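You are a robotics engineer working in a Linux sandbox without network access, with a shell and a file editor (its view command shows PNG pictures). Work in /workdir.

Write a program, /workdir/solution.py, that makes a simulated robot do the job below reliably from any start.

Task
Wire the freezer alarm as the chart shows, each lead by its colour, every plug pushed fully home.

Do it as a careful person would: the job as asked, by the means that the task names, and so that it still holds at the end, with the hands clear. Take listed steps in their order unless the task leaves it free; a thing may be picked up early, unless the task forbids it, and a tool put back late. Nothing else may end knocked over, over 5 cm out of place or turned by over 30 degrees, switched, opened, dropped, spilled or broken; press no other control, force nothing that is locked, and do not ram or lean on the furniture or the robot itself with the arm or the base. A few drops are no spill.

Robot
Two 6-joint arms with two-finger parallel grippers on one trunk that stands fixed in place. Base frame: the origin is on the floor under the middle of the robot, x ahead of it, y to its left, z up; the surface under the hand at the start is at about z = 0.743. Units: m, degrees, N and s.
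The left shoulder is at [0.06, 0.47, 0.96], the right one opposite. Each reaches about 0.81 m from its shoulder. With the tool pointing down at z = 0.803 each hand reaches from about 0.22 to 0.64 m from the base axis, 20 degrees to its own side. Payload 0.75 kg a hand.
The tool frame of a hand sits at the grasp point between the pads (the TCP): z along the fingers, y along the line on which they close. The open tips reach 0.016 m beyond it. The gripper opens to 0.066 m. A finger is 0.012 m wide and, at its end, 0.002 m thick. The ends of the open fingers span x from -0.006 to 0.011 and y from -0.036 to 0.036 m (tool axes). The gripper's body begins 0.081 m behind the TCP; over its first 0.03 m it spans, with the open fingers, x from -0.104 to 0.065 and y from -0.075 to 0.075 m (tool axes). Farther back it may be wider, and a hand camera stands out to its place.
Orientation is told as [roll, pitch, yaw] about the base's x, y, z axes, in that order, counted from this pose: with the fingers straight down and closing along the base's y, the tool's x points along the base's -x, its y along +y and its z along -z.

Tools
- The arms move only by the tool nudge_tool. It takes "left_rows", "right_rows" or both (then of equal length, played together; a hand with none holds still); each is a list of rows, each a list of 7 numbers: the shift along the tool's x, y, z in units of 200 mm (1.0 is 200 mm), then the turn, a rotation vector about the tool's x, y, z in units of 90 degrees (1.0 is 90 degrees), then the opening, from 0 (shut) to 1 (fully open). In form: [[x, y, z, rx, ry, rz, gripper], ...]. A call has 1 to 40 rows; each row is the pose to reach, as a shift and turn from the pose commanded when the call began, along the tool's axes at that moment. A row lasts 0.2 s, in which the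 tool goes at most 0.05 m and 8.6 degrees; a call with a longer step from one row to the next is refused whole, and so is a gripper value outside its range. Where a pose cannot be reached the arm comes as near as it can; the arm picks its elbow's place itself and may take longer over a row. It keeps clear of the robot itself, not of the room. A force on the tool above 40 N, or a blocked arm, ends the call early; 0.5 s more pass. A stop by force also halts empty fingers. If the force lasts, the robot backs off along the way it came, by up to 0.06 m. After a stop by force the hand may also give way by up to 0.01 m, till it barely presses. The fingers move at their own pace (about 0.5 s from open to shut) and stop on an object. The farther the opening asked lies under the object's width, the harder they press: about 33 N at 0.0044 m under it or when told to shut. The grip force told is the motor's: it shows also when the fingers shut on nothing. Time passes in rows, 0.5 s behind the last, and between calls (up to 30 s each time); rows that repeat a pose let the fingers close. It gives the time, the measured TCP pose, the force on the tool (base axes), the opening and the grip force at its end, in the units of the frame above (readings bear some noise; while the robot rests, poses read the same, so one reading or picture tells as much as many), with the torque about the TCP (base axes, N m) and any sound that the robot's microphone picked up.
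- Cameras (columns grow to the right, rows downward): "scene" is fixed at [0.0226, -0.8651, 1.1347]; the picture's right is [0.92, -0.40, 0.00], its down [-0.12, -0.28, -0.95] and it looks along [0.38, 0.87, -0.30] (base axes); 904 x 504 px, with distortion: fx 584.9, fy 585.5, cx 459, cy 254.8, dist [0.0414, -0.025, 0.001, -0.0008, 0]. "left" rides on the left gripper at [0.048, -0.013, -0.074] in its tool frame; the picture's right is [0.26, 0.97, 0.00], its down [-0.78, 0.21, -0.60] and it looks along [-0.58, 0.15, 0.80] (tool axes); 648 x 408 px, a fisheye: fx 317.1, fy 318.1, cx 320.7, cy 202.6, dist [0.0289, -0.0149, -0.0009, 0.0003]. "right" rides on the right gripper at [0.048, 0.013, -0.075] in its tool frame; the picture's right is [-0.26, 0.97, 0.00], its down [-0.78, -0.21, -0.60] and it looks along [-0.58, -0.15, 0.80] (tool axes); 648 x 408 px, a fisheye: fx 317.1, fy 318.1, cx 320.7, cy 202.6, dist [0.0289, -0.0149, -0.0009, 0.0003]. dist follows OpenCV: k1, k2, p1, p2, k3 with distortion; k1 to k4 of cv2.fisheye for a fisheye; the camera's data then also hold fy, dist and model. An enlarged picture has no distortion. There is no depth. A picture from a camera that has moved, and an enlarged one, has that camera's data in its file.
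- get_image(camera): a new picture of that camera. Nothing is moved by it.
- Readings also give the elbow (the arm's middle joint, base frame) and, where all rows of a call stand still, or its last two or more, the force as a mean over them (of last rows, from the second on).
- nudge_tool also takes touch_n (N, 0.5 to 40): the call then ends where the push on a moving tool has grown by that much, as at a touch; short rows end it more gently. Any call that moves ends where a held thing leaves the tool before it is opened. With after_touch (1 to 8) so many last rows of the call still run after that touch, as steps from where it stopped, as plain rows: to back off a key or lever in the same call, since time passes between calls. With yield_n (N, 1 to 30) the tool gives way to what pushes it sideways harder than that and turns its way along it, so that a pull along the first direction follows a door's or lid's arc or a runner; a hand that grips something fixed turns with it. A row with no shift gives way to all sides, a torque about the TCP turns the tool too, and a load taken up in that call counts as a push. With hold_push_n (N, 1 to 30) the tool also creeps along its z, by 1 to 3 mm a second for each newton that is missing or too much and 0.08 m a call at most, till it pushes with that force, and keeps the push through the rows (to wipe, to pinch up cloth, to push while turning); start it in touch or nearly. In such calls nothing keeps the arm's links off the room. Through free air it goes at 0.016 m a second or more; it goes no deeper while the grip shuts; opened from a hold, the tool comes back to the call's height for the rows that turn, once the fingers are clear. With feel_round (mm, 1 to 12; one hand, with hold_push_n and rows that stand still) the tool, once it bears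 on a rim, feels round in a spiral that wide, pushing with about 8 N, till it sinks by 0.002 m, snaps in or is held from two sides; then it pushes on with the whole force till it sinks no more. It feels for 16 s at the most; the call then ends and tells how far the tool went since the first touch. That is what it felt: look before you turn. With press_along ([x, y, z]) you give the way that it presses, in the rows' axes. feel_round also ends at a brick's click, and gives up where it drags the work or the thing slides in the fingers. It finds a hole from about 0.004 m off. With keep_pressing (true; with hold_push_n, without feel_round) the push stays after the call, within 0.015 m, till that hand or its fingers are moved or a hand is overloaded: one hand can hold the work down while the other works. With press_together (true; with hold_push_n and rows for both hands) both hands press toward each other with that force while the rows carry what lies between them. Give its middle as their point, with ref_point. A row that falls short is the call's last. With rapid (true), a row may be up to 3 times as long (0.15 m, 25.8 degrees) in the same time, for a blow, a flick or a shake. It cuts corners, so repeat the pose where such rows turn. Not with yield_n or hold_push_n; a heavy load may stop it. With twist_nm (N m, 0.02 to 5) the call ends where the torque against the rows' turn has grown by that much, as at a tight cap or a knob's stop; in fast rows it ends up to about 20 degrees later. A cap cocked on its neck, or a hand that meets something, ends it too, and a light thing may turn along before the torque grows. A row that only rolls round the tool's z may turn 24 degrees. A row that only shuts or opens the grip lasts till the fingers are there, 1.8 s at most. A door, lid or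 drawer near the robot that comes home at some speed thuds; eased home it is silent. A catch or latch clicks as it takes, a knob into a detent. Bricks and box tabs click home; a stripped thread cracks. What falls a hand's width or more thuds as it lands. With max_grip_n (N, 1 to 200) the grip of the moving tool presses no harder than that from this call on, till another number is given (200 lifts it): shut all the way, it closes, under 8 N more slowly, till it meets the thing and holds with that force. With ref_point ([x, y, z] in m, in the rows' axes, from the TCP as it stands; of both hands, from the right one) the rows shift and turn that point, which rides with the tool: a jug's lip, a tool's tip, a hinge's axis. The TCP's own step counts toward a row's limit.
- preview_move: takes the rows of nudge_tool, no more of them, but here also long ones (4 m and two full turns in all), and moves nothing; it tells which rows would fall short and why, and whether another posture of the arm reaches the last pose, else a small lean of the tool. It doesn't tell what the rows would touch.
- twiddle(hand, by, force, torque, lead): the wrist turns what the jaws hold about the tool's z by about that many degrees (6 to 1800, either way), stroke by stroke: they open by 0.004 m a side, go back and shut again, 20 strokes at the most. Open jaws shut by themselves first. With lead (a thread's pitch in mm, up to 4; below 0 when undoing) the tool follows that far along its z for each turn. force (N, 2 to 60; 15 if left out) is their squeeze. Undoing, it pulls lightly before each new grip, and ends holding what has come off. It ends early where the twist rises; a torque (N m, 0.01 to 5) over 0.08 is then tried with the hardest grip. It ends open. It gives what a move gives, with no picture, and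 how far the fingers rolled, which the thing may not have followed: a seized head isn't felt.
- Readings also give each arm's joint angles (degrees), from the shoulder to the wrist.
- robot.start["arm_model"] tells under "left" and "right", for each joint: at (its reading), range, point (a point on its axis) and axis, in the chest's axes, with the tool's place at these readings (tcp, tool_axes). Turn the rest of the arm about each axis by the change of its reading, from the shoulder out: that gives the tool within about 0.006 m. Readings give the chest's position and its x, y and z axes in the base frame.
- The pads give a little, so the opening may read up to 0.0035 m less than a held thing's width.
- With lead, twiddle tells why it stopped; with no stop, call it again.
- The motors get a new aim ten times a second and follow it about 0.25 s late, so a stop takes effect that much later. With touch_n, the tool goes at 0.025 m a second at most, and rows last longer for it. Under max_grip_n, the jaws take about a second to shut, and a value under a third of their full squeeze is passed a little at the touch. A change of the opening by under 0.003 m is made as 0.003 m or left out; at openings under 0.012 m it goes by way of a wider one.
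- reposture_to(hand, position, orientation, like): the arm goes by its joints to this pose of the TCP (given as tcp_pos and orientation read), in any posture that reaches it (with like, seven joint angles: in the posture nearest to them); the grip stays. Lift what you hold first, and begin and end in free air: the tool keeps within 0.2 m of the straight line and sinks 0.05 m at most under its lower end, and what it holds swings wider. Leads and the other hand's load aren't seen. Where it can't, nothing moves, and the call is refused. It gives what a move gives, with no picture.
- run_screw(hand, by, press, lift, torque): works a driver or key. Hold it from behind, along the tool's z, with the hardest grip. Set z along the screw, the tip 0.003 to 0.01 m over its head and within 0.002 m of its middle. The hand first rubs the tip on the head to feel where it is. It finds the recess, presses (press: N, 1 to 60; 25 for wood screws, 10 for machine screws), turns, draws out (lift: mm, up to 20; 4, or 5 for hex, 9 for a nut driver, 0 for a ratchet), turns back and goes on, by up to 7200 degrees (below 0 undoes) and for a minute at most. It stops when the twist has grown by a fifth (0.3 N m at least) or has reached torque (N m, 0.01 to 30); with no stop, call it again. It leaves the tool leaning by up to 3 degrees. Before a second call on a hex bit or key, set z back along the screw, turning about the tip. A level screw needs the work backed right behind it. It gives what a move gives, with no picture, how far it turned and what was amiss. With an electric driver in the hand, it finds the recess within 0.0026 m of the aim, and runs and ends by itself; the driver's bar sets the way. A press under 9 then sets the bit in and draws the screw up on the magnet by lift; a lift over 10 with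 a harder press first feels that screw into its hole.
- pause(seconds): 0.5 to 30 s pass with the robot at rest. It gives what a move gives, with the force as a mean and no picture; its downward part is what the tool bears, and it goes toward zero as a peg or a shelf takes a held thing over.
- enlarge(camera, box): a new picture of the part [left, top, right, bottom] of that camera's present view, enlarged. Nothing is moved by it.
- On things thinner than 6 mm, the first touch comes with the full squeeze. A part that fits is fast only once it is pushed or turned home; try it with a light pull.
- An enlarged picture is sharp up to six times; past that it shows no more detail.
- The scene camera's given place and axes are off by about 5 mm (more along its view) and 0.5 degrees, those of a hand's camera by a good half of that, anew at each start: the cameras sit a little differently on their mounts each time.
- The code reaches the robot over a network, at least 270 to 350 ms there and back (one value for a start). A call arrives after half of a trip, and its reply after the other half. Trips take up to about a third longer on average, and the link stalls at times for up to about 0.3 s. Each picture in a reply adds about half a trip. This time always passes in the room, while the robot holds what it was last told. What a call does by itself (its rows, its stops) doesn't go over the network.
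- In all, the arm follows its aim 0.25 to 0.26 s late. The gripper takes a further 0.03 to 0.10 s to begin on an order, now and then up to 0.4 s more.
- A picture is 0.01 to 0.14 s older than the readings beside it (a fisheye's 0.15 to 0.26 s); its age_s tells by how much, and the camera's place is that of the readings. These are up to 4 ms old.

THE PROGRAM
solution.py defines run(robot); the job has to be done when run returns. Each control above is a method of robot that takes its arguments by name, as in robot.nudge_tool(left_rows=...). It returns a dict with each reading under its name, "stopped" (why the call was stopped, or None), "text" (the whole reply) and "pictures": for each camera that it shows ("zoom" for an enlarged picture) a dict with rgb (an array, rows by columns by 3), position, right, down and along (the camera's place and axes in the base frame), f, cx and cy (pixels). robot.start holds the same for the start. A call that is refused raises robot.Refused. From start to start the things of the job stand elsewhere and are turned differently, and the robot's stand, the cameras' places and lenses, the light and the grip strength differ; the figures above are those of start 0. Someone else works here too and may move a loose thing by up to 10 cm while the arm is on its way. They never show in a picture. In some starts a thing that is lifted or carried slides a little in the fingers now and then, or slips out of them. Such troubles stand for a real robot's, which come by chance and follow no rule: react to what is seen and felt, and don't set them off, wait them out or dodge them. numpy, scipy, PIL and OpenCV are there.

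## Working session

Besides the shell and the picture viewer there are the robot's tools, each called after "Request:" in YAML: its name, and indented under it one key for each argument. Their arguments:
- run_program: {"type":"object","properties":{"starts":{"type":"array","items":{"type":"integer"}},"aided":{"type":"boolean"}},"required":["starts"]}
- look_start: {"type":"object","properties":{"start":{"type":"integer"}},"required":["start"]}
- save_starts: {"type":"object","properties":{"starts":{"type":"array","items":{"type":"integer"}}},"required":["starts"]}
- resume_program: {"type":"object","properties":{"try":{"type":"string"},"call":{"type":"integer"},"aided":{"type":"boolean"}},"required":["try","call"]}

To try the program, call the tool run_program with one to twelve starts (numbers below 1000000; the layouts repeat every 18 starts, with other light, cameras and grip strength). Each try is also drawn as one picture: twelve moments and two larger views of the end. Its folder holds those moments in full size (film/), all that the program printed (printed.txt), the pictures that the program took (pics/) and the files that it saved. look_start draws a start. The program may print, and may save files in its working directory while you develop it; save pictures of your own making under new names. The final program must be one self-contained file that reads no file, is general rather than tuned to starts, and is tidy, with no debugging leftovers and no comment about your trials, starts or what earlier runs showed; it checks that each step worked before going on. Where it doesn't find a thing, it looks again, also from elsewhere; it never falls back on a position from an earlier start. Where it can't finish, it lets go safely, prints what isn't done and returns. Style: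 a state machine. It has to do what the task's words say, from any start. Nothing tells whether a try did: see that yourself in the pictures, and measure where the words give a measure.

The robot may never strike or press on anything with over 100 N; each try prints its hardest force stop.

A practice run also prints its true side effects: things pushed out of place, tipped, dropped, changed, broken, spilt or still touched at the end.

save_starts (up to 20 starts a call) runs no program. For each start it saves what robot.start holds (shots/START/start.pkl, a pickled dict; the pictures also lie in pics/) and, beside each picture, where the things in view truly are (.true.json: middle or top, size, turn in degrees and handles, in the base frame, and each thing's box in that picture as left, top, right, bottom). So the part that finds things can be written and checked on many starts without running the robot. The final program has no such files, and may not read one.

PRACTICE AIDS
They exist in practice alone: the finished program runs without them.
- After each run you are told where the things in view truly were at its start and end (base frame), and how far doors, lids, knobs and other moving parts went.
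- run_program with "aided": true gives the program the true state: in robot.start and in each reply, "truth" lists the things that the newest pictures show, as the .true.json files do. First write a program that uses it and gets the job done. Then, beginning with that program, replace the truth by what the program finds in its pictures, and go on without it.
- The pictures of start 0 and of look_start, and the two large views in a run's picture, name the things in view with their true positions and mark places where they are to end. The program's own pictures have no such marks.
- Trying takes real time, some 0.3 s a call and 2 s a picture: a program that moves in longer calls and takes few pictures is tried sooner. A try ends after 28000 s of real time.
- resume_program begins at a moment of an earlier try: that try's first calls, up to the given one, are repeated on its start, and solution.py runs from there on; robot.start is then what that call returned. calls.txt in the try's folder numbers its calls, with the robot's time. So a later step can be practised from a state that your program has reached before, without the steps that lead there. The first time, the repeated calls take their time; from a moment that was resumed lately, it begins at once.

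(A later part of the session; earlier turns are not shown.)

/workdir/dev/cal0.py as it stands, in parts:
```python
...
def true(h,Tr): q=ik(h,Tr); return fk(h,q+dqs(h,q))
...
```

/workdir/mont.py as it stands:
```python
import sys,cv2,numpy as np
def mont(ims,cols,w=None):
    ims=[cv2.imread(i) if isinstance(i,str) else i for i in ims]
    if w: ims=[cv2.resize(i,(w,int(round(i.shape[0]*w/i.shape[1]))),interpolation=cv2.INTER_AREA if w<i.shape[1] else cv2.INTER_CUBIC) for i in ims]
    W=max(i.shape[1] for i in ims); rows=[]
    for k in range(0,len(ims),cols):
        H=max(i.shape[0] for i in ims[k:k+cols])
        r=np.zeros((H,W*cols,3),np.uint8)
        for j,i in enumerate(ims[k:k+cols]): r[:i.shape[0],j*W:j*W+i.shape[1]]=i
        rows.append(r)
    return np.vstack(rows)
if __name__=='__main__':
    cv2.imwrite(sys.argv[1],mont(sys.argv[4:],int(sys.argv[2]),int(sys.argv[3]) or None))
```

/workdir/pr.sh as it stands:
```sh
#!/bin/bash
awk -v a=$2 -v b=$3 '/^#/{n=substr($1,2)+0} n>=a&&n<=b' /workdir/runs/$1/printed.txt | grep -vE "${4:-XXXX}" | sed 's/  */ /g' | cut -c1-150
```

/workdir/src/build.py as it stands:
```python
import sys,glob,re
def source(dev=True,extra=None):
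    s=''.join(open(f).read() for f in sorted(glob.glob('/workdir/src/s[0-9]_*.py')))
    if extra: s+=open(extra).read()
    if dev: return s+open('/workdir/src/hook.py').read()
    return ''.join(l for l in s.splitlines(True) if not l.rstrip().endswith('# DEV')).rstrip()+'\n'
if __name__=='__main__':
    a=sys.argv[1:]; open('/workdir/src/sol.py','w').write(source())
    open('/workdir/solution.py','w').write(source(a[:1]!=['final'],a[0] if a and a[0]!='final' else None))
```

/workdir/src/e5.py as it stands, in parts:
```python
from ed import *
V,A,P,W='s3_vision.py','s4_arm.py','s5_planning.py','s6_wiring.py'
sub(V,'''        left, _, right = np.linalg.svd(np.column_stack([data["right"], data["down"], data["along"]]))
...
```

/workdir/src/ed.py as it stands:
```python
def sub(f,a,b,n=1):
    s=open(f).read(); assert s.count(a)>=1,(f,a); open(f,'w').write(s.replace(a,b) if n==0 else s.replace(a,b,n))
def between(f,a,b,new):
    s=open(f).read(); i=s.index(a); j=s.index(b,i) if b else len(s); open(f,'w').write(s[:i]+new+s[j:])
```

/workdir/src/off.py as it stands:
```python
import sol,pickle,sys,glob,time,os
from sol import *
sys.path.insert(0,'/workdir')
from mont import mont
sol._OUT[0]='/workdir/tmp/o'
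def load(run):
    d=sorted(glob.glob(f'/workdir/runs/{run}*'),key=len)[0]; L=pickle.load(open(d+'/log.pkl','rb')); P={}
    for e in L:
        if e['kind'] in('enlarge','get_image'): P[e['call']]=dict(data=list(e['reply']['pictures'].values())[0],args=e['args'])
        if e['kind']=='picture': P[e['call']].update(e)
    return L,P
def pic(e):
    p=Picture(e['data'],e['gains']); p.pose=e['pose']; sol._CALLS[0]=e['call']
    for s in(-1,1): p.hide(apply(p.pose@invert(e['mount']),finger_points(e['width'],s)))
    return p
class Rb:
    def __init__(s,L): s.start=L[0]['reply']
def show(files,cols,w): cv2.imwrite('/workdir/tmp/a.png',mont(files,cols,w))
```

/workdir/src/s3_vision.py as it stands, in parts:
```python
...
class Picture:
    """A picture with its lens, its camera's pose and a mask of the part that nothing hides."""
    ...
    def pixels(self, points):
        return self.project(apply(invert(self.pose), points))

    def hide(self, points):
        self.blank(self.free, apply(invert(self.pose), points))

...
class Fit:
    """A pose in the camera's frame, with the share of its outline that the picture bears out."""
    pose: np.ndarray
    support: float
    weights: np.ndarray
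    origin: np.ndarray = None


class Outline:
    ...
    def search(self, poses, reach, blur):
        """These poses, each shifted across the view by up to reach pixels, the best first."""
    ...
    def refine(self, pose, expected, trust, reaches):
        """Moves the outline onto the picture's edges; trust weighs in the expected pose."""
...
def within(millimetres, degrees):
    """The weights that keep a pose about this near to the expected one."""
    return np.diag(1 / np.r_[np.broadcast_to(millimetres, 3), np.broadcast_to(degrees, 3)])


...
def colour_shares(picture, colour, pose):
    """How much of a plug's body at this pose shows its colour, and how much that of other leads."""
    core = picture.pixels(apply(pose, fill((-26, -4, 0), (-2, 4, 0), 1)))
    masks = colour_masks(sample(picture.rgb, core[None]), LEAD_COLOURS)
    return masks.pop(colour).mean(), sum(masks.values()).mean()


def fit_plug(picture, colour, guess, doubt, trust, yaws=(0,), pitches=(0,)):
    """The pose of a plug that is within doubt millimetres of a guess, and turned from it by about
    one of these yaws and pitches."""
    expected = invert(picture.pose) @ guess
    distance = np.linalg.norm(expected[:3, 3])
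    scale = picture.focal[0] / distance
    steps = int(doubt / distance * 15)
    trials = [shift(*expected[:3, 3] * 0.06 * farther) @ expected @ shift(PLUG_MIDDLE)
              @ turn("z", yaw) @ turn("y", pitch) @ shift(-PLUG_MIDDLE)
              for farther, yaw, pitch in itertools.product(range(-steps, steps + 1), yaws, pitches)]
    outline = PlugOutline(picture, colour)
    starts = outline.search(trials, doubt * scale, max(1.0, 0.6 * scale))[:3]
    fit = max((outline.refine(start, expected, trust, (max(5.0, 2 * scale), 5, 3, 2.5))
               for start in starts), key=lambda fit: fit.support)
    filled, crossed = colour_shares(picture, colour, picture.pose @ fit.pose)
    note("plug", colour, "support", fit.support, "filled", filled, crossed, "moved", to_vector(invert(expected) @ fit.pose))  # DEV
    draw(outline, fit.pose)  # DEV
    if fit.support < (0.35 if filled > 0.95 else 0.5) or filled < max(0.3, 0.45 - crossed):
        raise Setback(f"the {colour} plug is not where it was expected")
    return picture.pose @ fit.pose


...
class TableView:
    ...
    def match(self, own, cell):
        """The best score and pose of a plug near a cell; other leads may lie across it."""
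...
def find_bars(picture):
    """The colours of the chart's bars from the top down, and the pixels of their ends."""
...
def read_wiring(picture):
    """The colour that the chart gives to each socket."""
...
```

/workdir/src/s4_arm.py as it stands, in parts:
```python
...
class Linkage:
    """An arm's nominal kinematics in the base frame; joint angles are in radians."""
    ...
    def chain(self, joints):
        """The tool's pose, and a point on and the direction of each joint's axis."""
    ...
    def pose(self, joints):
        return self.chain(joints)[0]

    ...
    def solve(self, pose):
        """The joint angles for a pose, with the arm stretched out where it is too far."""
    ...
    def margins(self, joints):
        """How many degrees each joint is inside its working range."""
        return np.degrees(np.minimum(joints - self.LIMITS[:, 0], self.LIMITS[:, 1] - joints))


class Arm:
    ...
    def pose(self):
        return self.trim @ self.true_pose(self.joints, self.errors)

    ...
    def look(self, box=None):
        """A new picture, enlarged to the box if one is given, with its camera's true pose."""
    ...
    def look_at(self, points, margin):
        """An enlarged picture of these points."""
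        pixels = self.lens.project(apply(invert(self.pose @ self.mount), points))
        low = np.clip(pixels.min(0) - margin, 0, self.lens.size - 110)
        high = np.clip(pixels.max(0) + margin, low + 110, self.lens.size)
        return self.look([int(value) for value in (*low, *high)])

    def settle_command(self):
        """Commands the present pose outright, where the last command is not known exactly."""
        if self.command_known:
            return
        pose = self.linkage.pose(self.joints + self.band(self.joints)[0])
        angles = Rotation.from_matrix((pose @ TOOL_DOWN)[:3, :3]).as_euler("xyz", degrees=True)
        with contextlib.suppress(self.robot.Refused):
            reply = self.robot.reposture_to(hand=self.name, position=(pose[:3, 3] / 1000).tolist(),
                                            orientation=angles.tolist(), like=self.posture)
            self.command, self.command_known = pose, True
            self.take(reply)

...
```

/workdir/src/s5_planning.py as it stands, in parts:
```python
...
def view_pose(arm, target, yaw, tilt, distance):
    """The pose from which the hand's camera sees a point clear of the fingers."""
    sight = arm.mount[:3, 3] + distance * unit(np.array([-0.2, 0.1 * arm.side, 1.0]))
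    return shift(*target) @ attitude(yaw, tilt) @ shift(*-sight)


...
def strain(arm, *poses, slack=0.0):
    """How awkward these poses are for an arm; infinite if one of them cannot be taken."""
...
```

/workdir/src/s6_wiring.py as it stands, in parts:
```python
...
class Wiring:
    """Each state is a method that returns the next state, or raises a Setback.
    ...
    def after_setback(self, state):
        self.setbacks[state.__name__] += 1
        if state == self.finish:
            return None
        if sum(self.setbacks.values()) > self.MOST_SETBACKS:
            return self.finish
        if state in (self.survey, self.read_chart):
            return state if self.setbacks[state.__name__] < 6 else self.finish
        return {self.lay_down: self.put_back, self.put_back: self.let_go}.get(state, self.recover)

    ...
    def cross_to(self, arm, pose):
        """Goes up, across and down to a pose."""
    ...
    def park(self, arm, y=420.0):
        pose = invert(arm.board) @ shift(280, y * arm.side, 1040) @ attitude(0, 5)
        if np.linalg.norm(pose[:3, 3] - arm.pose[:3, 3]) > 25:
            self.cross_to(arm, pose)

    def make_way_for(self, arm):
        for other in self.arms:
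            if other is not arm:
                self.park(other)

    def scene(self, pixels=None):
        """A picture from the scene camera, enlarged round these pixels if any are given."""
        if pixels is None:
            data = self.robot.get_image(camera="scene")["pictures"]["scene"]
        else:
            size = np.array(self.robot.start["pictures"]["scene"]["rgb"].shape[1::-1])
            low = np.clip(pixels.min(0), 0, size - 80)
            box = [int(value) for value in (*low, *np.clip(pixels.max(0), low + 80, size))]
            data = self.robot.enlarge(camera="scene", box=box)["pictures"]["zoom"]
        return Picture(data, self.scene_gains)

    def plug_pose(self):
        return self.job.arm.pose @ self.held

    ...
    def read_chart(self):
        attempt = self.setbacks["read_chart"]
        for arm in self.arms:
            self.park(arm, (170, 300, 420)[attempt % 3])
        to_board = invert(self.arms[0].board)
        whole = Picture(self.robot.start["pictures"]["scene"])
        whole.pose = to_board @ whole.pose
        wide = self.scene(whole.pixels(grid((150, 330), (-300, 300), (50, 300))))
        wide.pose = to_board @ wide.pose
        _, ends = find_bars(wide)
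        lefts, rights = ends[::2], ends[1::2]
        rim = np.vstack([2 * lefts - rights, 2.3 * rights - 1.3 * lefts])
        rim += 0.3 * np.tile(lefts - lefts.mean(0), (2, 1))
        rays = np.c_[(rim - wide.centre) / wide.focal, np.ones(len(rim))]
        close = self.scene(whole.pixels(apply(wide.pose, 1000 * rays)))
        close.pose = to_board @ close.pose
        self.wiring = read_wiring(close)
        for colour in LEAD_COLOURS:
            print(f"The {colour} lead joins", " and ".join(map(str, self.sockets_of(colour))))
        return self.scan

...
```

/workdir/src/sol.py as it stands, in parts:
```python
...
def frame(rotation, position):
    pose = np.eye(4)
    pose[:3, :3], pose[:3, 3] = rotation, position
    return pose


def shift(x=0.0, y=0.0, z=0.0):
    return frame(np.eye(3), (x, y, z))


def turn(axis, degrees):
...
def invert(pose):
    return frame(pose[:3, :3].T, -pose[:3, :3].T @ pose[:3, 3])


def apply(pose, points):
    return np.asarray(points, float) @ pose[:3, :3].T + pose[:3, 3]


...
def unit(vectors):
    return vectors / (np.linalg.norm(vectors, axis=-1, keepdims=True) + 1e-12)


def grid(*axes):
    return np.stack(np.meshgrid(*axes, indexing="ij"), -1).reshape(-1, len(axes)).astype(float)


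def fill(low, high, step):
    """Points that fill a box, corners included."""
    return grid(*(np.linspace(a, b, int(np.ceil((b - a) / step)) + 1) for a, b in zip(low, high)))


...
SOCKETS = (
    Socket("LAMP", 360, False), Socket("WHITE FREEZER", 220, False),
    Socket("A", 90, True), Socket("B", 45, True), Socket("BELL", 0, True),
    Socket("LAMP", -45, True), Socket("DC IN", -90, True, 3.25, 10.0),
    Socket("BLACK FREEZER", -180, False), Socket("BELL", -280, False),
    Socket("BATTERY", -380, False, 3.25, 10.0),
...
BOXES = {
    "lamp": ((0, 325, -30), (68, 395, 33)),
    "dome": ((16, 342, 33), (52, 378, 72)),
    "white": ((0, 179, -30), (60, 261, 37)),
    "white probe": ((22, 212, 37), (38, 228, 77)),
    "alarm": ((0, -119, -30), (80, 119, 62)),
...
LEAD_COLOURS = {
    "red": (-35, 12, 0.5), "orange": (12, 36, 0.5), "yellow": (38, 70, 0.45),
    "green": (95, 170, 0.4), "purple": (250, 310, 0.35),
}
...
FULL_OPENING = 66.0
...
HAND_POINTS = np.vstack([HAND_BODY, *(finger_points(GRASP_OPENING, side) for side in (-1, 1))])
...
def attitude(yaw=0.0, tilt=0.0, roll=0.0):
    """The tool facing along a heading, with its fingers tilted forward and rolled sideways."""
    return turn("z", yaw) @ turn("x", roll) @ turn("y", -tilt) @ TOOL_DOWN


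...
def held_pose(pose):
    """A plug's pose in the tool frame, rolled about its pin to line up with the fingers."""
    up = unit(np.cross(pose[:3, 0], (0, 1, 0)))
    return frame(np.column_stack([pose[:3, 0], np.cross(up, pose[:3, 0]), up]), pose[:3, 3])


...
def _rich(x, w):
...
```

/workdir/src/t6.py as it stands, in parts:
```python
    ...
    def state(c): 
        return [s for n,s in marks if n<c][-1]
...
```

View /workdir/tmp/a.png

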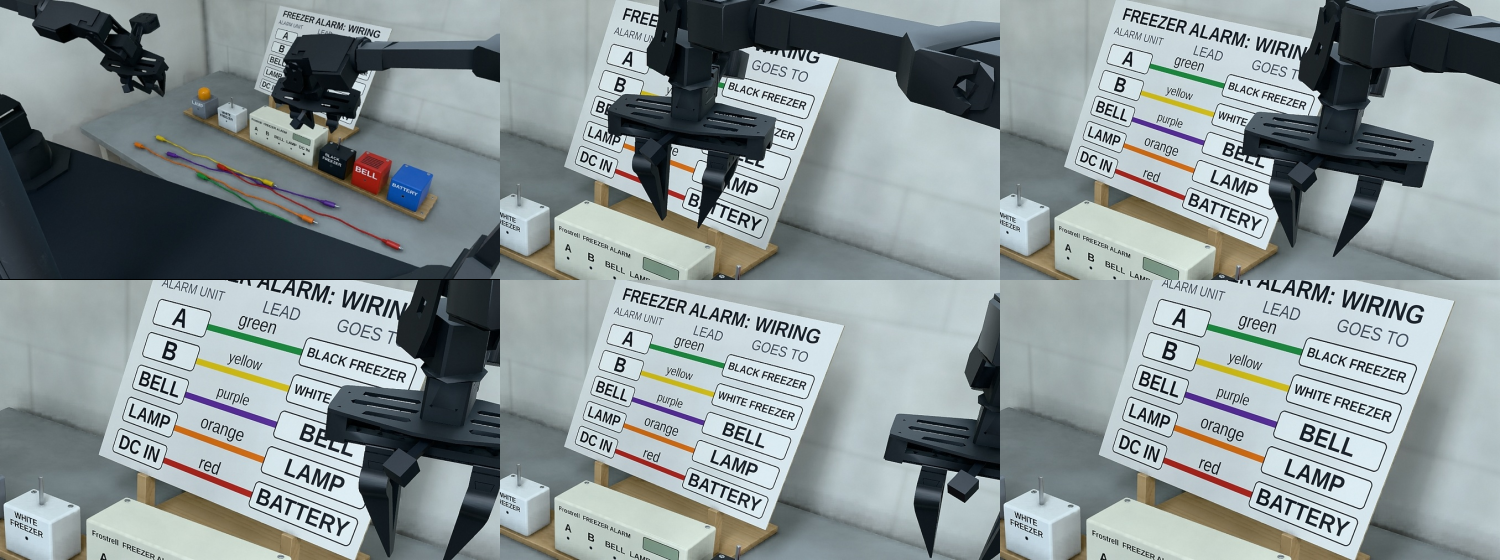

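```bash
cd /workdir/src && cat > t24.py <<'EOF'
from off import *
import json
S=[]
for d in sorted(glob.glob('/workdir/shots/*')):
    s=pickle.load(open(d+'/start.pkl','rb')); T=[t for f in glob.glob(d+'/pics/*.true.json') for t in (lambda j:j if isinstance(j,list) else j.get('things',j))(json.load(open(f))) if 'chart' in t['name']]
    if T: S.append((d,Picture(s['pictures']['scene']),T[0]))
print(len(S),S[0][2]); E=np.array([p.pose[:3,3] for _,p,_ in S]); print(E.min(0),E.max(0))
for x,y,z,tilt in [(280,170,1040,5),(280,420,1040,5),(280,520,1040,5),(330,250,1150,40),(350,300,1200,50),(380,420,1200,50),(380,420,1250,60)]:
    out=[]
    for d,p,t in S:
        c=np.array(t['centre'])*1000; ch=apply(shift(*c)@turn('z',t['yaw']+90),fill((-30,-190,-130),(30,190,130),30)); px=p.pixels(ch); g=[]
        for side in (1,-1):
            l=Linkage(side); pose=shift(x,y*side,z)@attitude(0,tilt); j=l.solve(pose); m=l.margins(j).min(); pts=l.chain(j)[1]
            arm=np.vstack([apply(pose,HAND_POINTS)]+[np.linspace(a,b,20) for a,b in zip(pts,pts[1:])])
            g.append(KDTree(px).query(p.pixels(arm))[0].min())
        out.append(min(g))
    print((x,y,z,tilt),'margin %.0f'%m,np.sort(out)[:10].round())
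EOF
python3 t24.py; cd ..; ./pr.sh 033_start22 539 740 'labels|step|push|descend|STATE|TIP' | head -70;  python3 mont.py tmp/a.jpg 2 750 $(ls runs/033_start22/fit_0{539,621,642,665,687,714,73?}_map.jpg)
```

```text
6 {'name': 'wiring chart', 'centre': [0.739, 0.099, 0.916], 'size': [0.42, 0.17, 0.363], 'yaw': -78.0, 'tilt': 0, 'foot_top_z': [0.734, 1.097], 'box': [557, 84, 820, 337]}
[ -620.2 -1584.8  1148.7] [ 317.3  405.1 2073.6]
(280, 170, 1040, 5) margin 37 [ 19.  35.  93.  99. 110. 157.]
(280, 420, 1040, 5) margin 7 [  0.  32.  32. 154. 161. 194.]
(280, 520, 1040, 5) margin 7 [  0.   1.  16. 189. 236. 254.]
(330, 250, 1150, 40) margin 18 [ 26.  35.  82. 116. 117. 165.]
(350, 300, 1200, 50) margin 11 [ 15.  46.  62. 114. 130. 132.]
(380, 420, 1200, 50) margin 3 [  0.  31. 100. 117. 145. 150.]
(380, 420, 1250, 60) margin 1 [  0.  77. 110. 138. 158. 190.]
#539 yellow (-129,-59) -100deg s0.93;
#539 JOB yellow [-129. -59.5] -100.00 -> the alarm's B left tilt 30.00 roll 0.00 along -13.48 cost 25.94 
#543 plug yellow support 0.84 filled 0.74 0.25 moved [-3.78 5.47 -0.06 0. 1.68 22.43]
#545 plug yellow support 0.79 filled 0.68 0.31 moved [-0.89 0.23 0.53 -0. -0.51 0.75]
grasp: another lead lies across the yellow plug
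#562 yellow (-129,-59) -100deg s0.93;
#562 PULL yellow end [-129. -59.5 -38.5] False
#562 JOB yellow [-129. -59.5] -100.00 -> the alarm's B left tilt 30.00 roll 0.00 along -13.48 cost 24.94 
#566 plug yellow support 0.84 filled 0.73 0.24 moved [-3.77 5.65 0.18 0. 1.68 22.47]
#568 plug yellow support 0.81 filled 0.69 0.28 moved [-0.72 -0.08 0.19 -0. -0.56 0.72]
grasp: another lead lies across the yellow plug
#585 yellow (-129,-59) -100deg s0.93;
#585 PULL yellow end [-129. -59.5 -38.5] False
#585 JOB yellow [-129. -59.5] -100.00 -> the alarm's B left tilt 30.00 roll 0.00 along -13.48 cost 26.94 
#589 plug yellow support 0.83 filled 0.74 0.24 moved [-4.02 5.45 0.14 0. 1.63 22.46]
#591 plug yellow support 0.79 filled 0.68 0.30 moved [-0.44 0.07 0.02 -0. -0.37 0.7 ]
#598 plug yellow support 0.69 filled 0.99 0.00 moved [11.79 -0.36 3.45 -0. -4.84 -0.34]
#598 held: tips at [-24.27 0.22 -4.92] tilt 25.16 width 11.90
grasp: the yellow plug sits badly in the fingers
#621 yellow (-126,-35) -92deg s0.89;
#621 PULL yellow end [-126. -35. -38.5] True
#621 JOB yellow [-171.19 60.07] 112.19 -> None left tilt 0.00 roll 0.00 along 0.00 cost 0.00 SPOT [-196.48 113.04] 112
#630 cord moved [0.78 0.27 0. ] at [-1.39 -3.32 -0.28 -0.19 -0.43 -0.28] width 2.80
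#642 yellow (-132,-24) -60deg s1.13;
#642 JOB yellow [-132.5 -23.5] -60.00 -> the alarm's B right tilt -12.00 roll 20.00 along -13.82 cost 39.33 SPOT [-123. -37.12] -60
#646 plug yellow support 0.85 filled 0.79 0.17 moved [-4.85 0.06 0.49 0. -2.1 1.57]
#648 plug yellow support 0.83 filled 0.78 0.20 moved [-0.39 0.61 -0.65 -0. 4.24 1.03]
grasp: the fingers hold no plug
#665 yellow (-124,-27) -52deg s1.11;
#665 PULL yellow end [-124. -27. -38.5] True
#665 JOB yellow [-207.4 104.57] 85.65 -> None left tilt 0.00 roll 0.00 along 0.00 cost 0.00 SPOT [-186.33 258.53] 86
#674 cord moved [ 1.95 -1.26 0. ] at [-0.35 -3.46 -0.55 -0.17 -0.22 -0.55] width 2.40
#687 yellow (-173,88) -52deg s1.02;
#687 JOB yellow [-173. 87.5] -52.00 -> the alarm's B left tilt 30.00 roll -8.00 along -14.18 cost 42.26 
#691 plug yellow support 0.76 filled 0.68 0.31 moved [-4.73 0.02 -0.57 -0. 1.4 2.51]
#693 plug yellow support 0.71 filled 0.60 0.39 moved [0.63 0.3 1.37 0. 0.31 0.01]
#699 plug yellow support 0.76 filled 0.78 0.22 moved [ 4.65 1.54 9.66 -0. -32.9 2.21]
#699 held: tips at [-21.08 -0.77 -0.62] tilt -2.92 width 12.90
grasp: another lead has come along with the yellow plug
#714 yellow (-76,108) -28deg s1.15;
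#714 PULL yellow end [-76.5 108.5 -38.5] True
#714 JOB yellow [-138.13 131.45] -14.79 -> None left tilt 0.00 roll 0.00 along 0.00 cost 0.00 SPOT [-144.59 187.88] -15
#723 cord moved [ 0.75 -0.81 0. ] at [-0.7 -0.27 -0.28 0.23 -0.88 -0.21] width 2.10
#735 yellow (-102,166) -28deg s1.17;
#735 JOB yellow [-102. 166.] -28.00 -> the alarm's B left tilt 24.00 roll -8.00 along -13.99 cost 17.99 
#739 plug yellow support 0.95 filled 1.00 0.00 moved [-6.44 0.04 3.85 0. -5.86 0.57]
```

View /workdir/tmp/a.jpg

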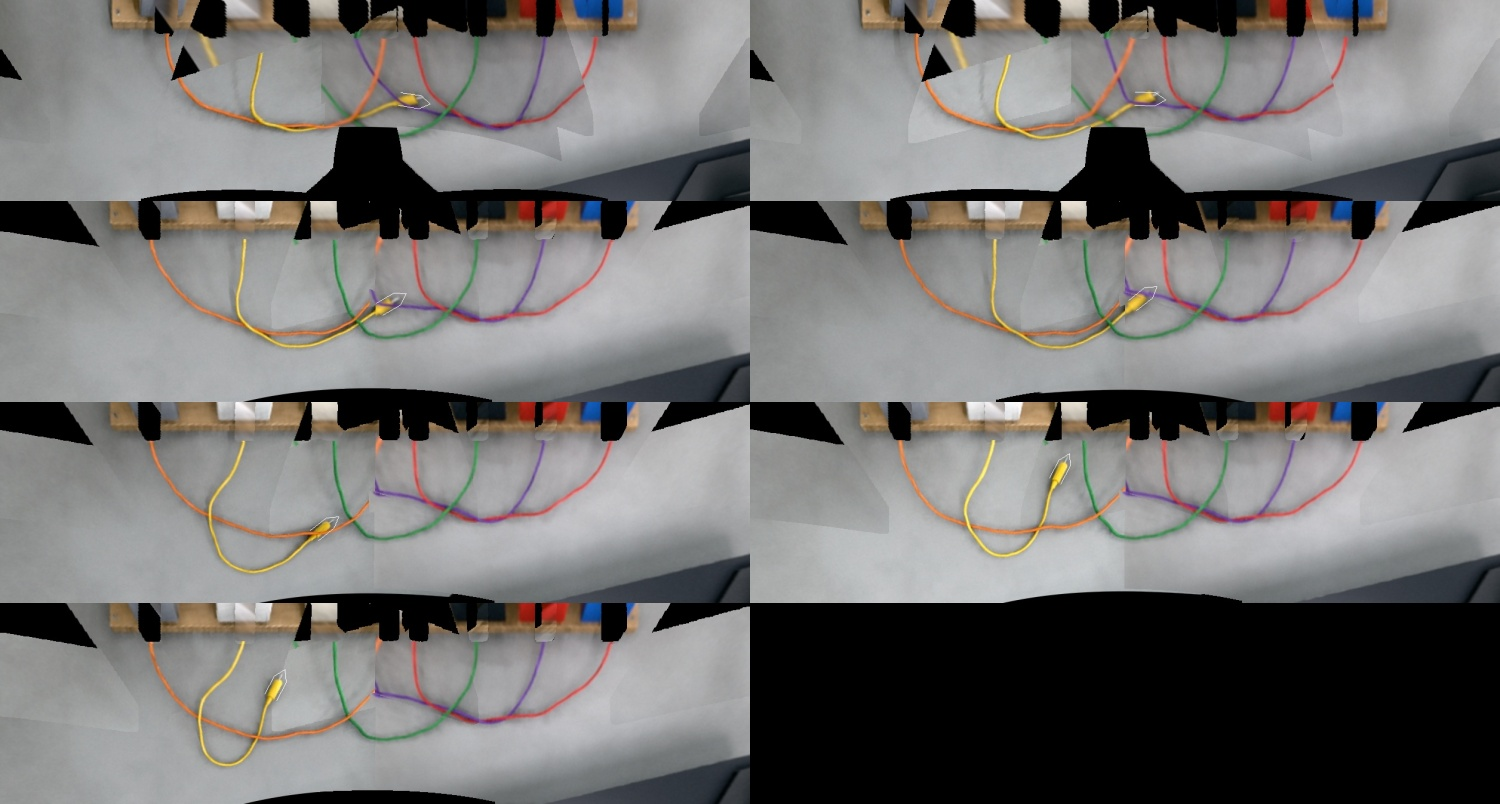

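```bash
cd /workdir; grep -E 'JOB|^#[0-9]+ yellow' runs/033_start22/printed.txt | sed 's/  */ /g' | cut -c1-90 | head -24; echo; ./pr.sh 033_start18 349 440 'labels|step|push|STATE' | head -60; echo;  ./pr.sh 033_start18 183 200 'labels|step|push|STATE'; ls runs/033_start18/fit_0{18,19,40,41}?_P.jpg
```

```text
#62 yellow (-174,359) 92deg s1.21; (-132,-64) -84deg s1.17;
#62 JOB purple [ -99. -236.] -76.00 -> the BELL box right tilt 30.00 roll 0.00 along -13.4
#115 yellow (-174,360) 92deg s1.20; (-133,-64) -84deg s1.17;
#115 JOB purple [-183.5 150. ] 100.00 -> the alarm's BELL left tilt 30.00 roll 0.00 along 
#165 yellow (-174,359) 92deg s1.20; (-132,-63) -84deg s1.17;
#165 JOB red [-126.5 -414.5] -84.00 -> the BATTERY box right tilt 24.00 roll 0.00 along -1
#216 yellow (-173,359) 92deg s1.20; (-132,-63) -84deg s1.17;
#216 JOB red [-157.5 41.5] 92.00 -> the alarm's DC IN right tilt 30.00 roll 0.00 along -16
#267 yellow (-174,360) 92deg s1.20;
#267 JOB green [-227.5 99.5] 92.00 -> the alarm's A left tilt 30.00 roll 0.00 along -13.48
#320 yellow (-174,359) 92deg s1.20;
#320 JOB green [-215. -314.5] -92.00 -> the BLACK FREEZER box right tilt 24.00 roll -16.00
#375 yellow (-174,359) 92deg s1.19;
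#375 JOB orange [-245.5 376.5] 100.00 -> the LAMP box left tilt 24.00 roll 0.00 along -13.
#426 yellow (-175,360) 92deg s1.20;
#426 JOB orange [-188.5 -148.5] -84.00 -> the alarm's LAMP left tilt 37.00 roll 0.00 along
#480 yellow (-174,359) 92deg s1.21;
#480 JOB yellow [-174. 359.] 92.00 -> the WHITE FREEZER box left tilt 30.00 roll 0.00 alon
#539 yellow (-129,-59) -100deg s0.93;
#539 JOB yellow [-129. -59.5] -100.00 -> the alarm's B left tilt 30.00 roll 0.00 along -13
#562 yellow (-129,-59) -100deg s0.93;
#562 JOB yellow [-129. -59.5] -100.00 -> the alarm's B left tilt 30.00 roll 0.00 along -13
#585 yellow (-129,-59) -100deg s0.93;
#585 JOB yellow [-129. -59.5] -100.00 -> the alarm's B left tilt 30.00 roll 0.00 along -13

#349 orange (-238,-222) -92deg s1.18; (-155,376) 84deg s1.18;
#349 yellow (-112,377) 92deg s1.18; (-128,-48) -92deg s1.11;
#349 green (-182,92) 92deg s1.17; (-162,-410) -76deg s1.12;
#349 JOB yellow [-128.5 -48.5] -92.00 -> the alarm's B left tilt 37.00 roll 0.00 along -13.55 cost 12.06 
#353 plug yellow support 0.79 filled 1.00 0.00 moved [ 0.15 -1.03 1.32 -0. 1.66 0.32]
#355 plug yellow support 0.70 filled 1.00 0.00 moved [ 0.45 -0.18 -0.47 -0. -0.88 0.01]
#356 descend 13 [ 2.23 2.97 -1.22 -0.27 0.8 -0.36] plug z 1.02
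#357 descend 6 [ 2.35 5.59 -2.91 -0.62 0.58 -0.67] plug z 1.02
#358 descend 0 [ 1.14 3.54 -2.45 -0.27 0.29 -0.11] plug z 1.02
#359 descend again [ 1.79 3.19 -1.72 -0.46 0.06 -0.25]
#362 plug yellow support 0.50 filled 0.98 0.00 moved [ 2.97 -0.6 1.08 -0. 4.88 0.18]
#362 held: tips at [-14.31 0.65 -5.3 ] tilt 41.88 width 11.50
#367 plug yellow support 0.71 filled 1.00 0.00 moved [ 7.8 0.37 -0.69 0. -7.19 0.06]
#367 held: tips at [-22.51 -0.35 -1.8 ] tilt 34.69 width 11.50
#367 TIP [-15.58 0.99 -0.56] was [-23.41 -0.89 -1.03] angles [-7.31 -0.63]
#372 plug yellow support 0.81 filled 1.00 0.00 moved [ 0.7 0.38 0.84 -0. -4.6 -0.54]
#372 held: tips at [-23.35 -0.6 -0.77] tilt 30.08 width 11.50
#372 TIP [-8.19 -0.83 1.54] was [-9.04 -0.22 -0.61] angles [-4.49 -0.45]
align: the plug has slid in the fingers
#387 orange (-154,377) 84deg s1.19; (-238,-221) -92deg s1.17;
#387 yellow (-125,302) 76deg s1.20; (-130,-109) -68deg s1.18;
#387 green (-182,92) 92deg s1.19; (-162,-410) -76deg s1.13;
#387 JOB yellow [-130. -109.] -68.00 -> the alarm's B left tilt 37.00 roll 0.00 along -13.55 cost 14.53 
#391 plug yellow support 0.87 filled 1.00 0.00 moved [0.64 0.38 1.01 0. 2.12 1.79]
#393 plug yellow support 0.88 filled 1.00 0.00 moved [-0.21 -0.27 0.07 0. -1.4 0.09]
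#394 descend 13 [ 0.46 0.07 1.43 -0.11 0.78 0.1 ] plug z 1.26
#395 descend 6 [-1.08 0.84 0.16 -0.25 0.18 0.04] plug z 1.26
#396 descend 0 [-0.18 0.86 -0.39 -0.26 0.17 0.04] plug z 1.26
#399 plug yellow support 0.88 filled 1.00 0.00 moved [ 1.78 0.34 -0.77 0. -1.43 0.19]
#399 held: tips at [-13.58 -0.29 -1.89] tilt 35.57 width 11.50
#404 plug yellow support 0.85 filled 1.00 0.00 moved [ 0.03 -0.1 0.02 0. -0.61 -0.74]
#404 held: tips at [-13.63 -0.08 -1.76] tilt 34.96 width 11.20
#404 TIP [-23.32 0.51 -0.47] was [-23.48 0.6 -0.2 ] angles [-0.42 -1.27]
#409 plug yellow support 0.73 filled 1.00 0.00 moved [-0.86 0.25 0.12 -0. 1.44 0.37]
#409 held: tips at [-12.72 -0.17 -2.19] tilt 36.40 width 11.20
#409 TIP [-10.96 1.2 -0.34] was [-10.17 0.86 -0.1 ] angles [1.09 1.11]
#414 plug yellow support 0.25 filled 1.00 0.00 moved [-0.51 0.42 -6.89 -0. 7.31 -2.03]
align: the yellow plug is not where it was expected
#429 orange (-154,377) 84deg s1.19; (-238,-223) -92deg s1.18;
#429 yellow (-124,311) 76deg s1.20; (-130,-99) -60deg s1.14;
#429 green (-182,92) 92deg s1.20; (-162,-410) -76deg s1.13;
#429 PULL yellow end [-129.5 -99. -38.5] True
#429 JOB yellow [-157.9 -44.82] -60.25 -> None right tilt 0.00 roll 0.00 along 0.00 cost 9.75 SPOT [-130.95 3.03] -60
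#438 cord moved [0.3 0.15 0. ] at [ 0.78 1.33 0.63 0.44 -0.1 0.04] width 2.10

#183 orange (-238,-222) -100deg s1.19; (-154,377) 84deg s1.19;
#183 yellow (-112,377) 92deg s1.18; (-129,-50) -92deg s1.16;
#183 green (-182,92) 92deg s1.20; (-162,-410) -76deg s1.13;
#183 purple (-97,66) 84deg s1.12; (-86,-402) -52deg s1.11;
#183 JOB purple [-97. 66.5] 84.00 -> the alarm's BELL right tilt 37.00 roll 0.00 along -13.55 cost 30.74 
#187 plug purple support 0.87 filled 1.00 0.00 moved [ 3. 0.22 -0.05 -0. 1.37 -2.04]
#189 plug purple support 0.78 filled 1.00 0.00 moved [-0.47 -0.09 0.06 -0. -0.85 -0.12]
#190 descend 13 [-0.16 0.89 -0.16 -0.34 0.18 0.09] plug z 0.15
#191 descend 6 [ 1.15 -1.09 -0.28 -0.21 0.08 0.24] plug z 0.15
#192 descend 0 [-0.56 -0.77 0.14 0.06 -0.19 0.15] plug z 0.15
#195 plug purple support 0.18 filled 0.98 0.00 moved [-6.06 -0.22 -4.44 0. 4.48 0.83]
grasp: the purple plug is not where it was expected
runs/033_start18/fit_0187_P.jpg
runs/033_start18/fit_0189_P.jpg
runs/033_start18/fit_0195_P.jpg
runs/033_start18/fit_0404_P.jpg
runs/033_start18/fit_0409_P.jpg
runs/033_start18/fit_0414_P.jpg
```

```bash
cd /workdir; python3 mont.py tmp/a.jpg 3 500 runs/033_start18/fit_0{189,195,355,362,409,414}_P.jpg && echo ok
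```

```text
ok
```

View /workdir/tmp/a.jpg

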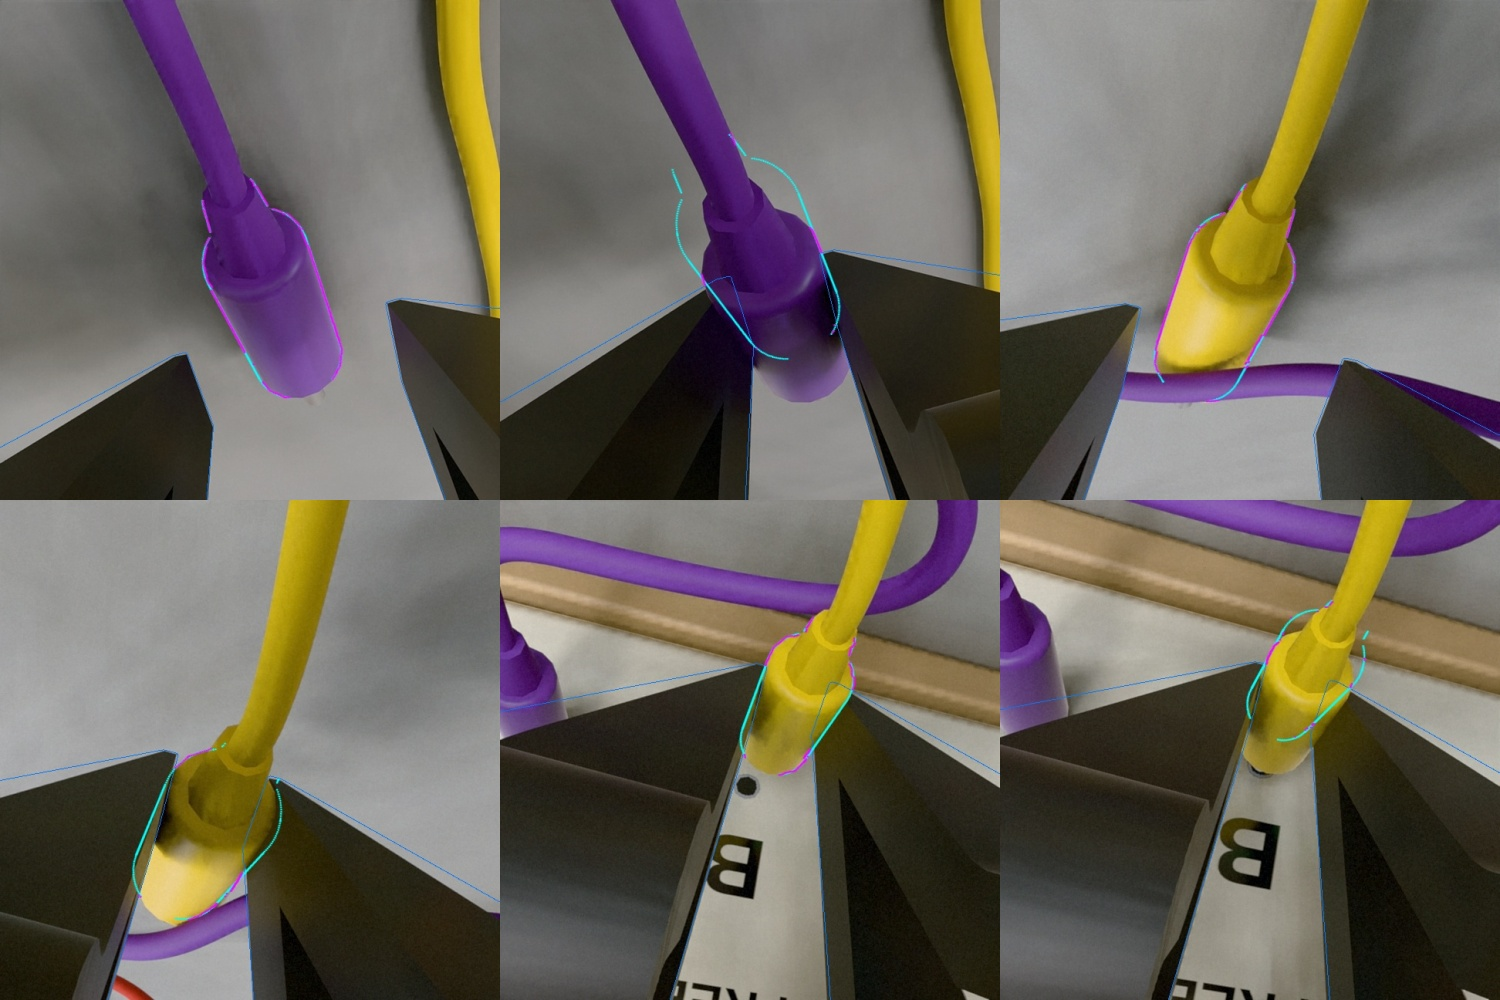

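```bash
cd /workdir/src && cp sol.py sol_old.py && cat > e6.py <<'EOF'
from ed import *
V='s3_vision.py'
between(V,'''    starts = outline.search(trials, doubt * scale, max(1.0, 0.6 * scale))[:3]''','''    filled, crossed = colour_shares(picture, colour, picture.pose @ fit.pose)''','''    starts = [expected, *outline.search(trials, doubt * scale, max(1.0, 0.6 * scale))[:10]]
    fit = Fit(expected, 0.0)
    for number, start in enumerate(starts):
        if number > 3 and fit.support > 0.8:
            break
        with contextlib.suppress(Setback):
            trial = outline.refine(start, expected, trust, (max(5.0, 2 * scale), 5, 3, 2.5))
            fit = trial if trial.support > fit.support else fit
''')
sub(V,'''    weights: np.ndarray
    origin''','''    weights: np.ndarray = None
    origin''')
EOF
python3 e6.py; python3 build.py; cat > t25.py <<'EOF'
from off import *
import sol_old,re,io
class W: arms=[None,None]
got={}
for m in (sol,sol_old):
    m.note=(lambda m:lambda *a: got.__setitem__(m,a))(m); m.draw=lambda *a:None
n=0
for d in sorted(glob.glob('/workdir/runs/'+sys.argv[1])):
    run=d.split('/')[-1]; L,P=load(run)
    for l in open(d+'/printed.txt'):
        m=re.match(r'#(\d+) plug (\w+) support ([\d.]+)',l)
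        if not m: continue
        c=int(m[1]); e=P[c]
        if e['width']>14 or float(m[3])>float(sys.argv[2]): continue
        st=sol._rich([x for x in L if x['kind']=='state' and x['call']<c][-1]['w'],W)
        held=st['held'] if st['held'] is not None else held_pose(invert(st['job'].grip))
        x,_,z=held[:3,0]; sq=held_pose(frame(np.outer(unit(np.array([x,0,z])),(1,0,0)),held[:3,3]*(1,0,1)))
        out=[]
        for mod in (sol_old,sol):
            p=pic(e); t=time.time()
            try: mod.fit_plug(p,m[2],p.pose@invert(e['mount'])@sq,7,within((5,.7,3),(.1,12,1.5)),pitches=(-16,-8,0,8,16))
            except mod.Setback: pass
            out.append((got[mod][3],got[mod][-1],time.time()-t))
        n+=1
        if abs(out[0][0]-out[1][0])>0.04 or out[1][0]<0.6: print(run,c,m[2],*['%.2f %s %.1fs'%(s,v.round(1),t) for s,v,t in out])
print(n)
EOF
python3 t25.py '033*' 0.8 | sed 's/  */ /g'
```

```text
033_start18 195 purple 0.21 [-4.5 -0.3 -5.9 0. 8. 0.7] 0.1s 0.72 [ 0.5 -0.2 -0.4 0. -0.4 -0.2] 0.1s
033_start18 362 yellow 0.50 [ 3. -0.6 1.1 -0. 4.9 0.2] 0.1s 0.50 [ 3. -0.6 1.1 -0. 4.9 0.2] 0.1s
033_start18 414 yellow 0.75 [ 1.1 0.4 -0.5 -0. -0.7 -0.3] 0.1s 0.84 [ 0.8 0.5 -0.4 -0. -0.3 0.1] 0.1s
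26
```

```bash
cd /workdir; for d in runs/02[6-9]_* runs/03[03]_*; do f=$(ls $d/pics/*scene.json 2>/dev/null | head -1); echo -n "$(basename $d) "; python3 -c "
import json,sys
j=json.load(open('$f')); print([round(x,2) for x in j['position']], round(j['f']), end=' ')"; grep -c '^read_chart' $d/printed.txt | tr '\n' ' '; grep 'chart scores' $d/printed.txt | tail -1 | cut -d']' -f1 | cut -d'[' -f2; done | sort -t t -k3 -n
```

```text
026_start1 [0.04, -0.68, 1.99] 670 0 0.89 0.95 0.95 0.89 0.81
026_start2 [0.04, -0.93, 1.17] 572 0 0.86 0.94 0.95 0.85 0.76
028_start2 [0.04, -0.93, 1.17] 572 0 0.88 0.92 0.94 0.85 0.8 
026_start3 [0.13, -0.87, 1.14] 612 0 0.86 0.95 0.94 0.84 0.79
028_start3 [0.13, -0.87, 1.14] 612 0 0.86 0.93 0.95 0.85 0.78
026_start4 [0.11, -0.19, 1.81] 492 0 0.88 0.92 0.93 0.87 0.78
027_start4 0 028_start1 [0.04, -0.68, 1.99] 670 0 0.89 0.95 0.95 0.89 0.81
026_start5 [0.03, -0.75, 1.38] 517 0 0.88 0.94 0.96 0.88 0.8 
028_start5 [0.03, -0.75, 1.38] 517 0 0.88 0.94 0.94 0.88 0.78
026_start6 [-0.62, -1.58, 2.07] 670 0 0.87 0.93 0.95 0.87 0.78
028_start6 [-0.62, -1.58, 2.07] 670 0 0.86 0.95 0.93 0.86 0.76
029_start6 [-0.62, -1.58, 2.07] 670 0 0.87 0.93 0.96 0.87 0.78
029_start7 [-0.1, 0.11, 2.16] 670 0 0.87 0.93 0.94 0.88 0.83
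029_start8 [0.16, -0.6, 1.56] 509 0 0.9  0.93 0.97 0.89 0.84
029_start9 [0.32, -0.59, 1.69] 498 0 0.88 0.96 0.95 0.87 0.79
029_start10 [0.05, -0.85, 1.07] 618 0 0.85 0.95 0.93 0.85 0.77
029_start11 [-0.0, -0.89, 1.07] 634 0 0.85 0.91 0.91 0.85 0.75
030_start12 [0.22, 0.1, 1.88] 461 0 0.87 0.94 0.95 0.85 0.79
030_start13 [0.22, -0.81, 1.15] 593 0 0.87 0.94 0.95 0.85 0.8 
030_start14 [0.22, 0.41, 1.68] 547 0 0.86 0.95 0.95 0.85 0.78
030_start15 [0.1, -0.86, 1.31] 615 0 0.87 0.94 0.94 0.87 0.82
030_start16 [0.08, -0.84, 1.11] 580 0 0.87 0.94 0.95 0.85 0.8 
030_start17 [-0.02, -0.18, 1.78] 568 0 0.86 0.94 0.96 0.85 0.8 
033_start18 [0.05, -0.88, 1.13] 593 0 0.87 0.95 0.94 0.85 0.74
033_start19 [0.13, -0.86, 1.22] 594 0 0.88 0.93 0.93 0.85 0.75
033_start20 [0.09, -0.97, 1.1] 590 0 0.87 0.94 0.95 0.85 0.78
033_start21 [0.34, -0.89, 1.13] 600 0 0.86 0.95 0.93 0.86 0.79
033_start22 [-0.35, -0.37, 1.38] 670 2 0.85 0.92 0.93 0.85 0.79
033_start34 [-0.1, -0.53, 2.0] 670 0 0.86 0.94 0.96 0.86 0.81Traceback (most recent call last):
  File "<string>", line 3, in <module>
    j=json.load(open('')); print([round(x,2) for x in j['position']], round(j['f']), end=' ')
                ~~~~^^^^
FileNotFoundError: [Errno 2] No such file or directory: ''
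```

```bash
cd /workdir/src && cat > e7.py <<'EOF'
from ed import *
V,A,P,W='s3_vision.py','s4_arm.py','s5_planning.py','s6_wiring.py'
between(W,'''    def scene(self, pixels=None):''','''    def plug_pose(self):''','''    def scene(self):
        return Picture(self.robot.get_image(camera="scene")["pictures"]["scene"], self.scene_gains)

    def scene_round(self, points, margin):
        """An enlarged picture of these points from the scene camera."""
        board, lens = self.arms[0].board, Picture(self.robot.start["pictures"]["scene"])
        box = lens.box_round(lens.pixels(apply(board, points)), margin)
        reply = self.robot.enlarge(camera="scene", box=box)
        picture = Picture(reply["pictures"]["zoom"], self.scene_gains)
        picture.pose = invert(board) @ picture.pose
        return picture

    def face_chart(self, attempt):
        """Gives the scene camera and the hands' cameras, by turns, a clear view of the chart.
        Returns the function that takes an enlarged picture with that camera."""
        round_number, by_hand = divmod(attempt, 2)
        if not by_hand:
            for arm in self.arms:
                self.park(arm, (170, 420, 300)[round_number % 3])
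            return self.scene_round
        arm = self.arms[round_number % 2]
        poses = [view_pose(arm, np.mean(BOXES["chart"], axis=0), -yaw * arm.side, tilt, 460)
                 for yaw in (10, 20, 30) for tilt in (50, 60)]
        self.make_way_for(arm)
        arm.opening = FULL_OPENING
        self.cross_to(arm, sorted(poses, key=lambda pose: strain(arm, pose))[round_number // 2])
        return arm.look_at

''')
between(W,'''        attempt = self.setbacks["read_chart"]
''','''        for colour in LEAD_COLOURS:
            print(f"The {colour} lead''','''        """Finds the chart's coloured bars and reads the words at their ends."""
        look_at = self.face_chart(self.setbacks["read_chart"])
        wide = look_at(grid((150, 330), (-300, 300), (50, 300)), 0)
        _, ends = find_bars(wide)
        lefts, rights = ends[::2], ends[1::2]
        rim = np.vstack([2 * lefts - rights, 2.3 * rights - 1.3 * lefts])
        rim += 0.3 * np.tile(lefts - lefts.mean(0), (2, 1))
        rays = np.c_[(rim - wide.centre) / wide.focal, np.ones(len(rim))]
        self.wiring = read_wiring(look_at(apply(wide.pose, 1000 * rays), 0))
''')
sub(W,'self.setbacks[state.__name__] < 6','self.setbacks[state.__name__] < 8')
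sub(V,'''    def hide(self, points):''','''    def box_round(self, pixels, margin):
        """The part of the picture to enlarge in order to see these pixels."""
        low = np.clip(pixels.min(0) - margin, 0, self.size - 110)
        high = np.clip(pixels.max(0) + margin, low + 110, self.size)
        return [int(value) for value in (*low, *high)]

    def hide(self, points):''')
between(A,'''        low = np.clip(pixels.min(0) - margin, 0, self.lens.size - 110)''','''    def settle_command''','''        return self.look(self.lens.box_round(pixels, margin))

''')
EOF
python3 e7.py; cat > x2.py <<'EOF'


_rc = Wiring.read_chart
def read_chart(self):
    for k in (0, 1, 3, 5, 2):
        self.setbacks["read_chart"] = k
        try:
            _rc(self); print("attempt", k, "ok", [self.wiring[s][0] for s in SOCKETS])
        except Setback as e: print("attempt", k, "FAILED", e)
    print("." * 2500)
    return self.finish
Wiring.read_chart = read_chart
EOF
python3 build.py x2.py; python3 -c "import sol"
```

```text
(no output)
```

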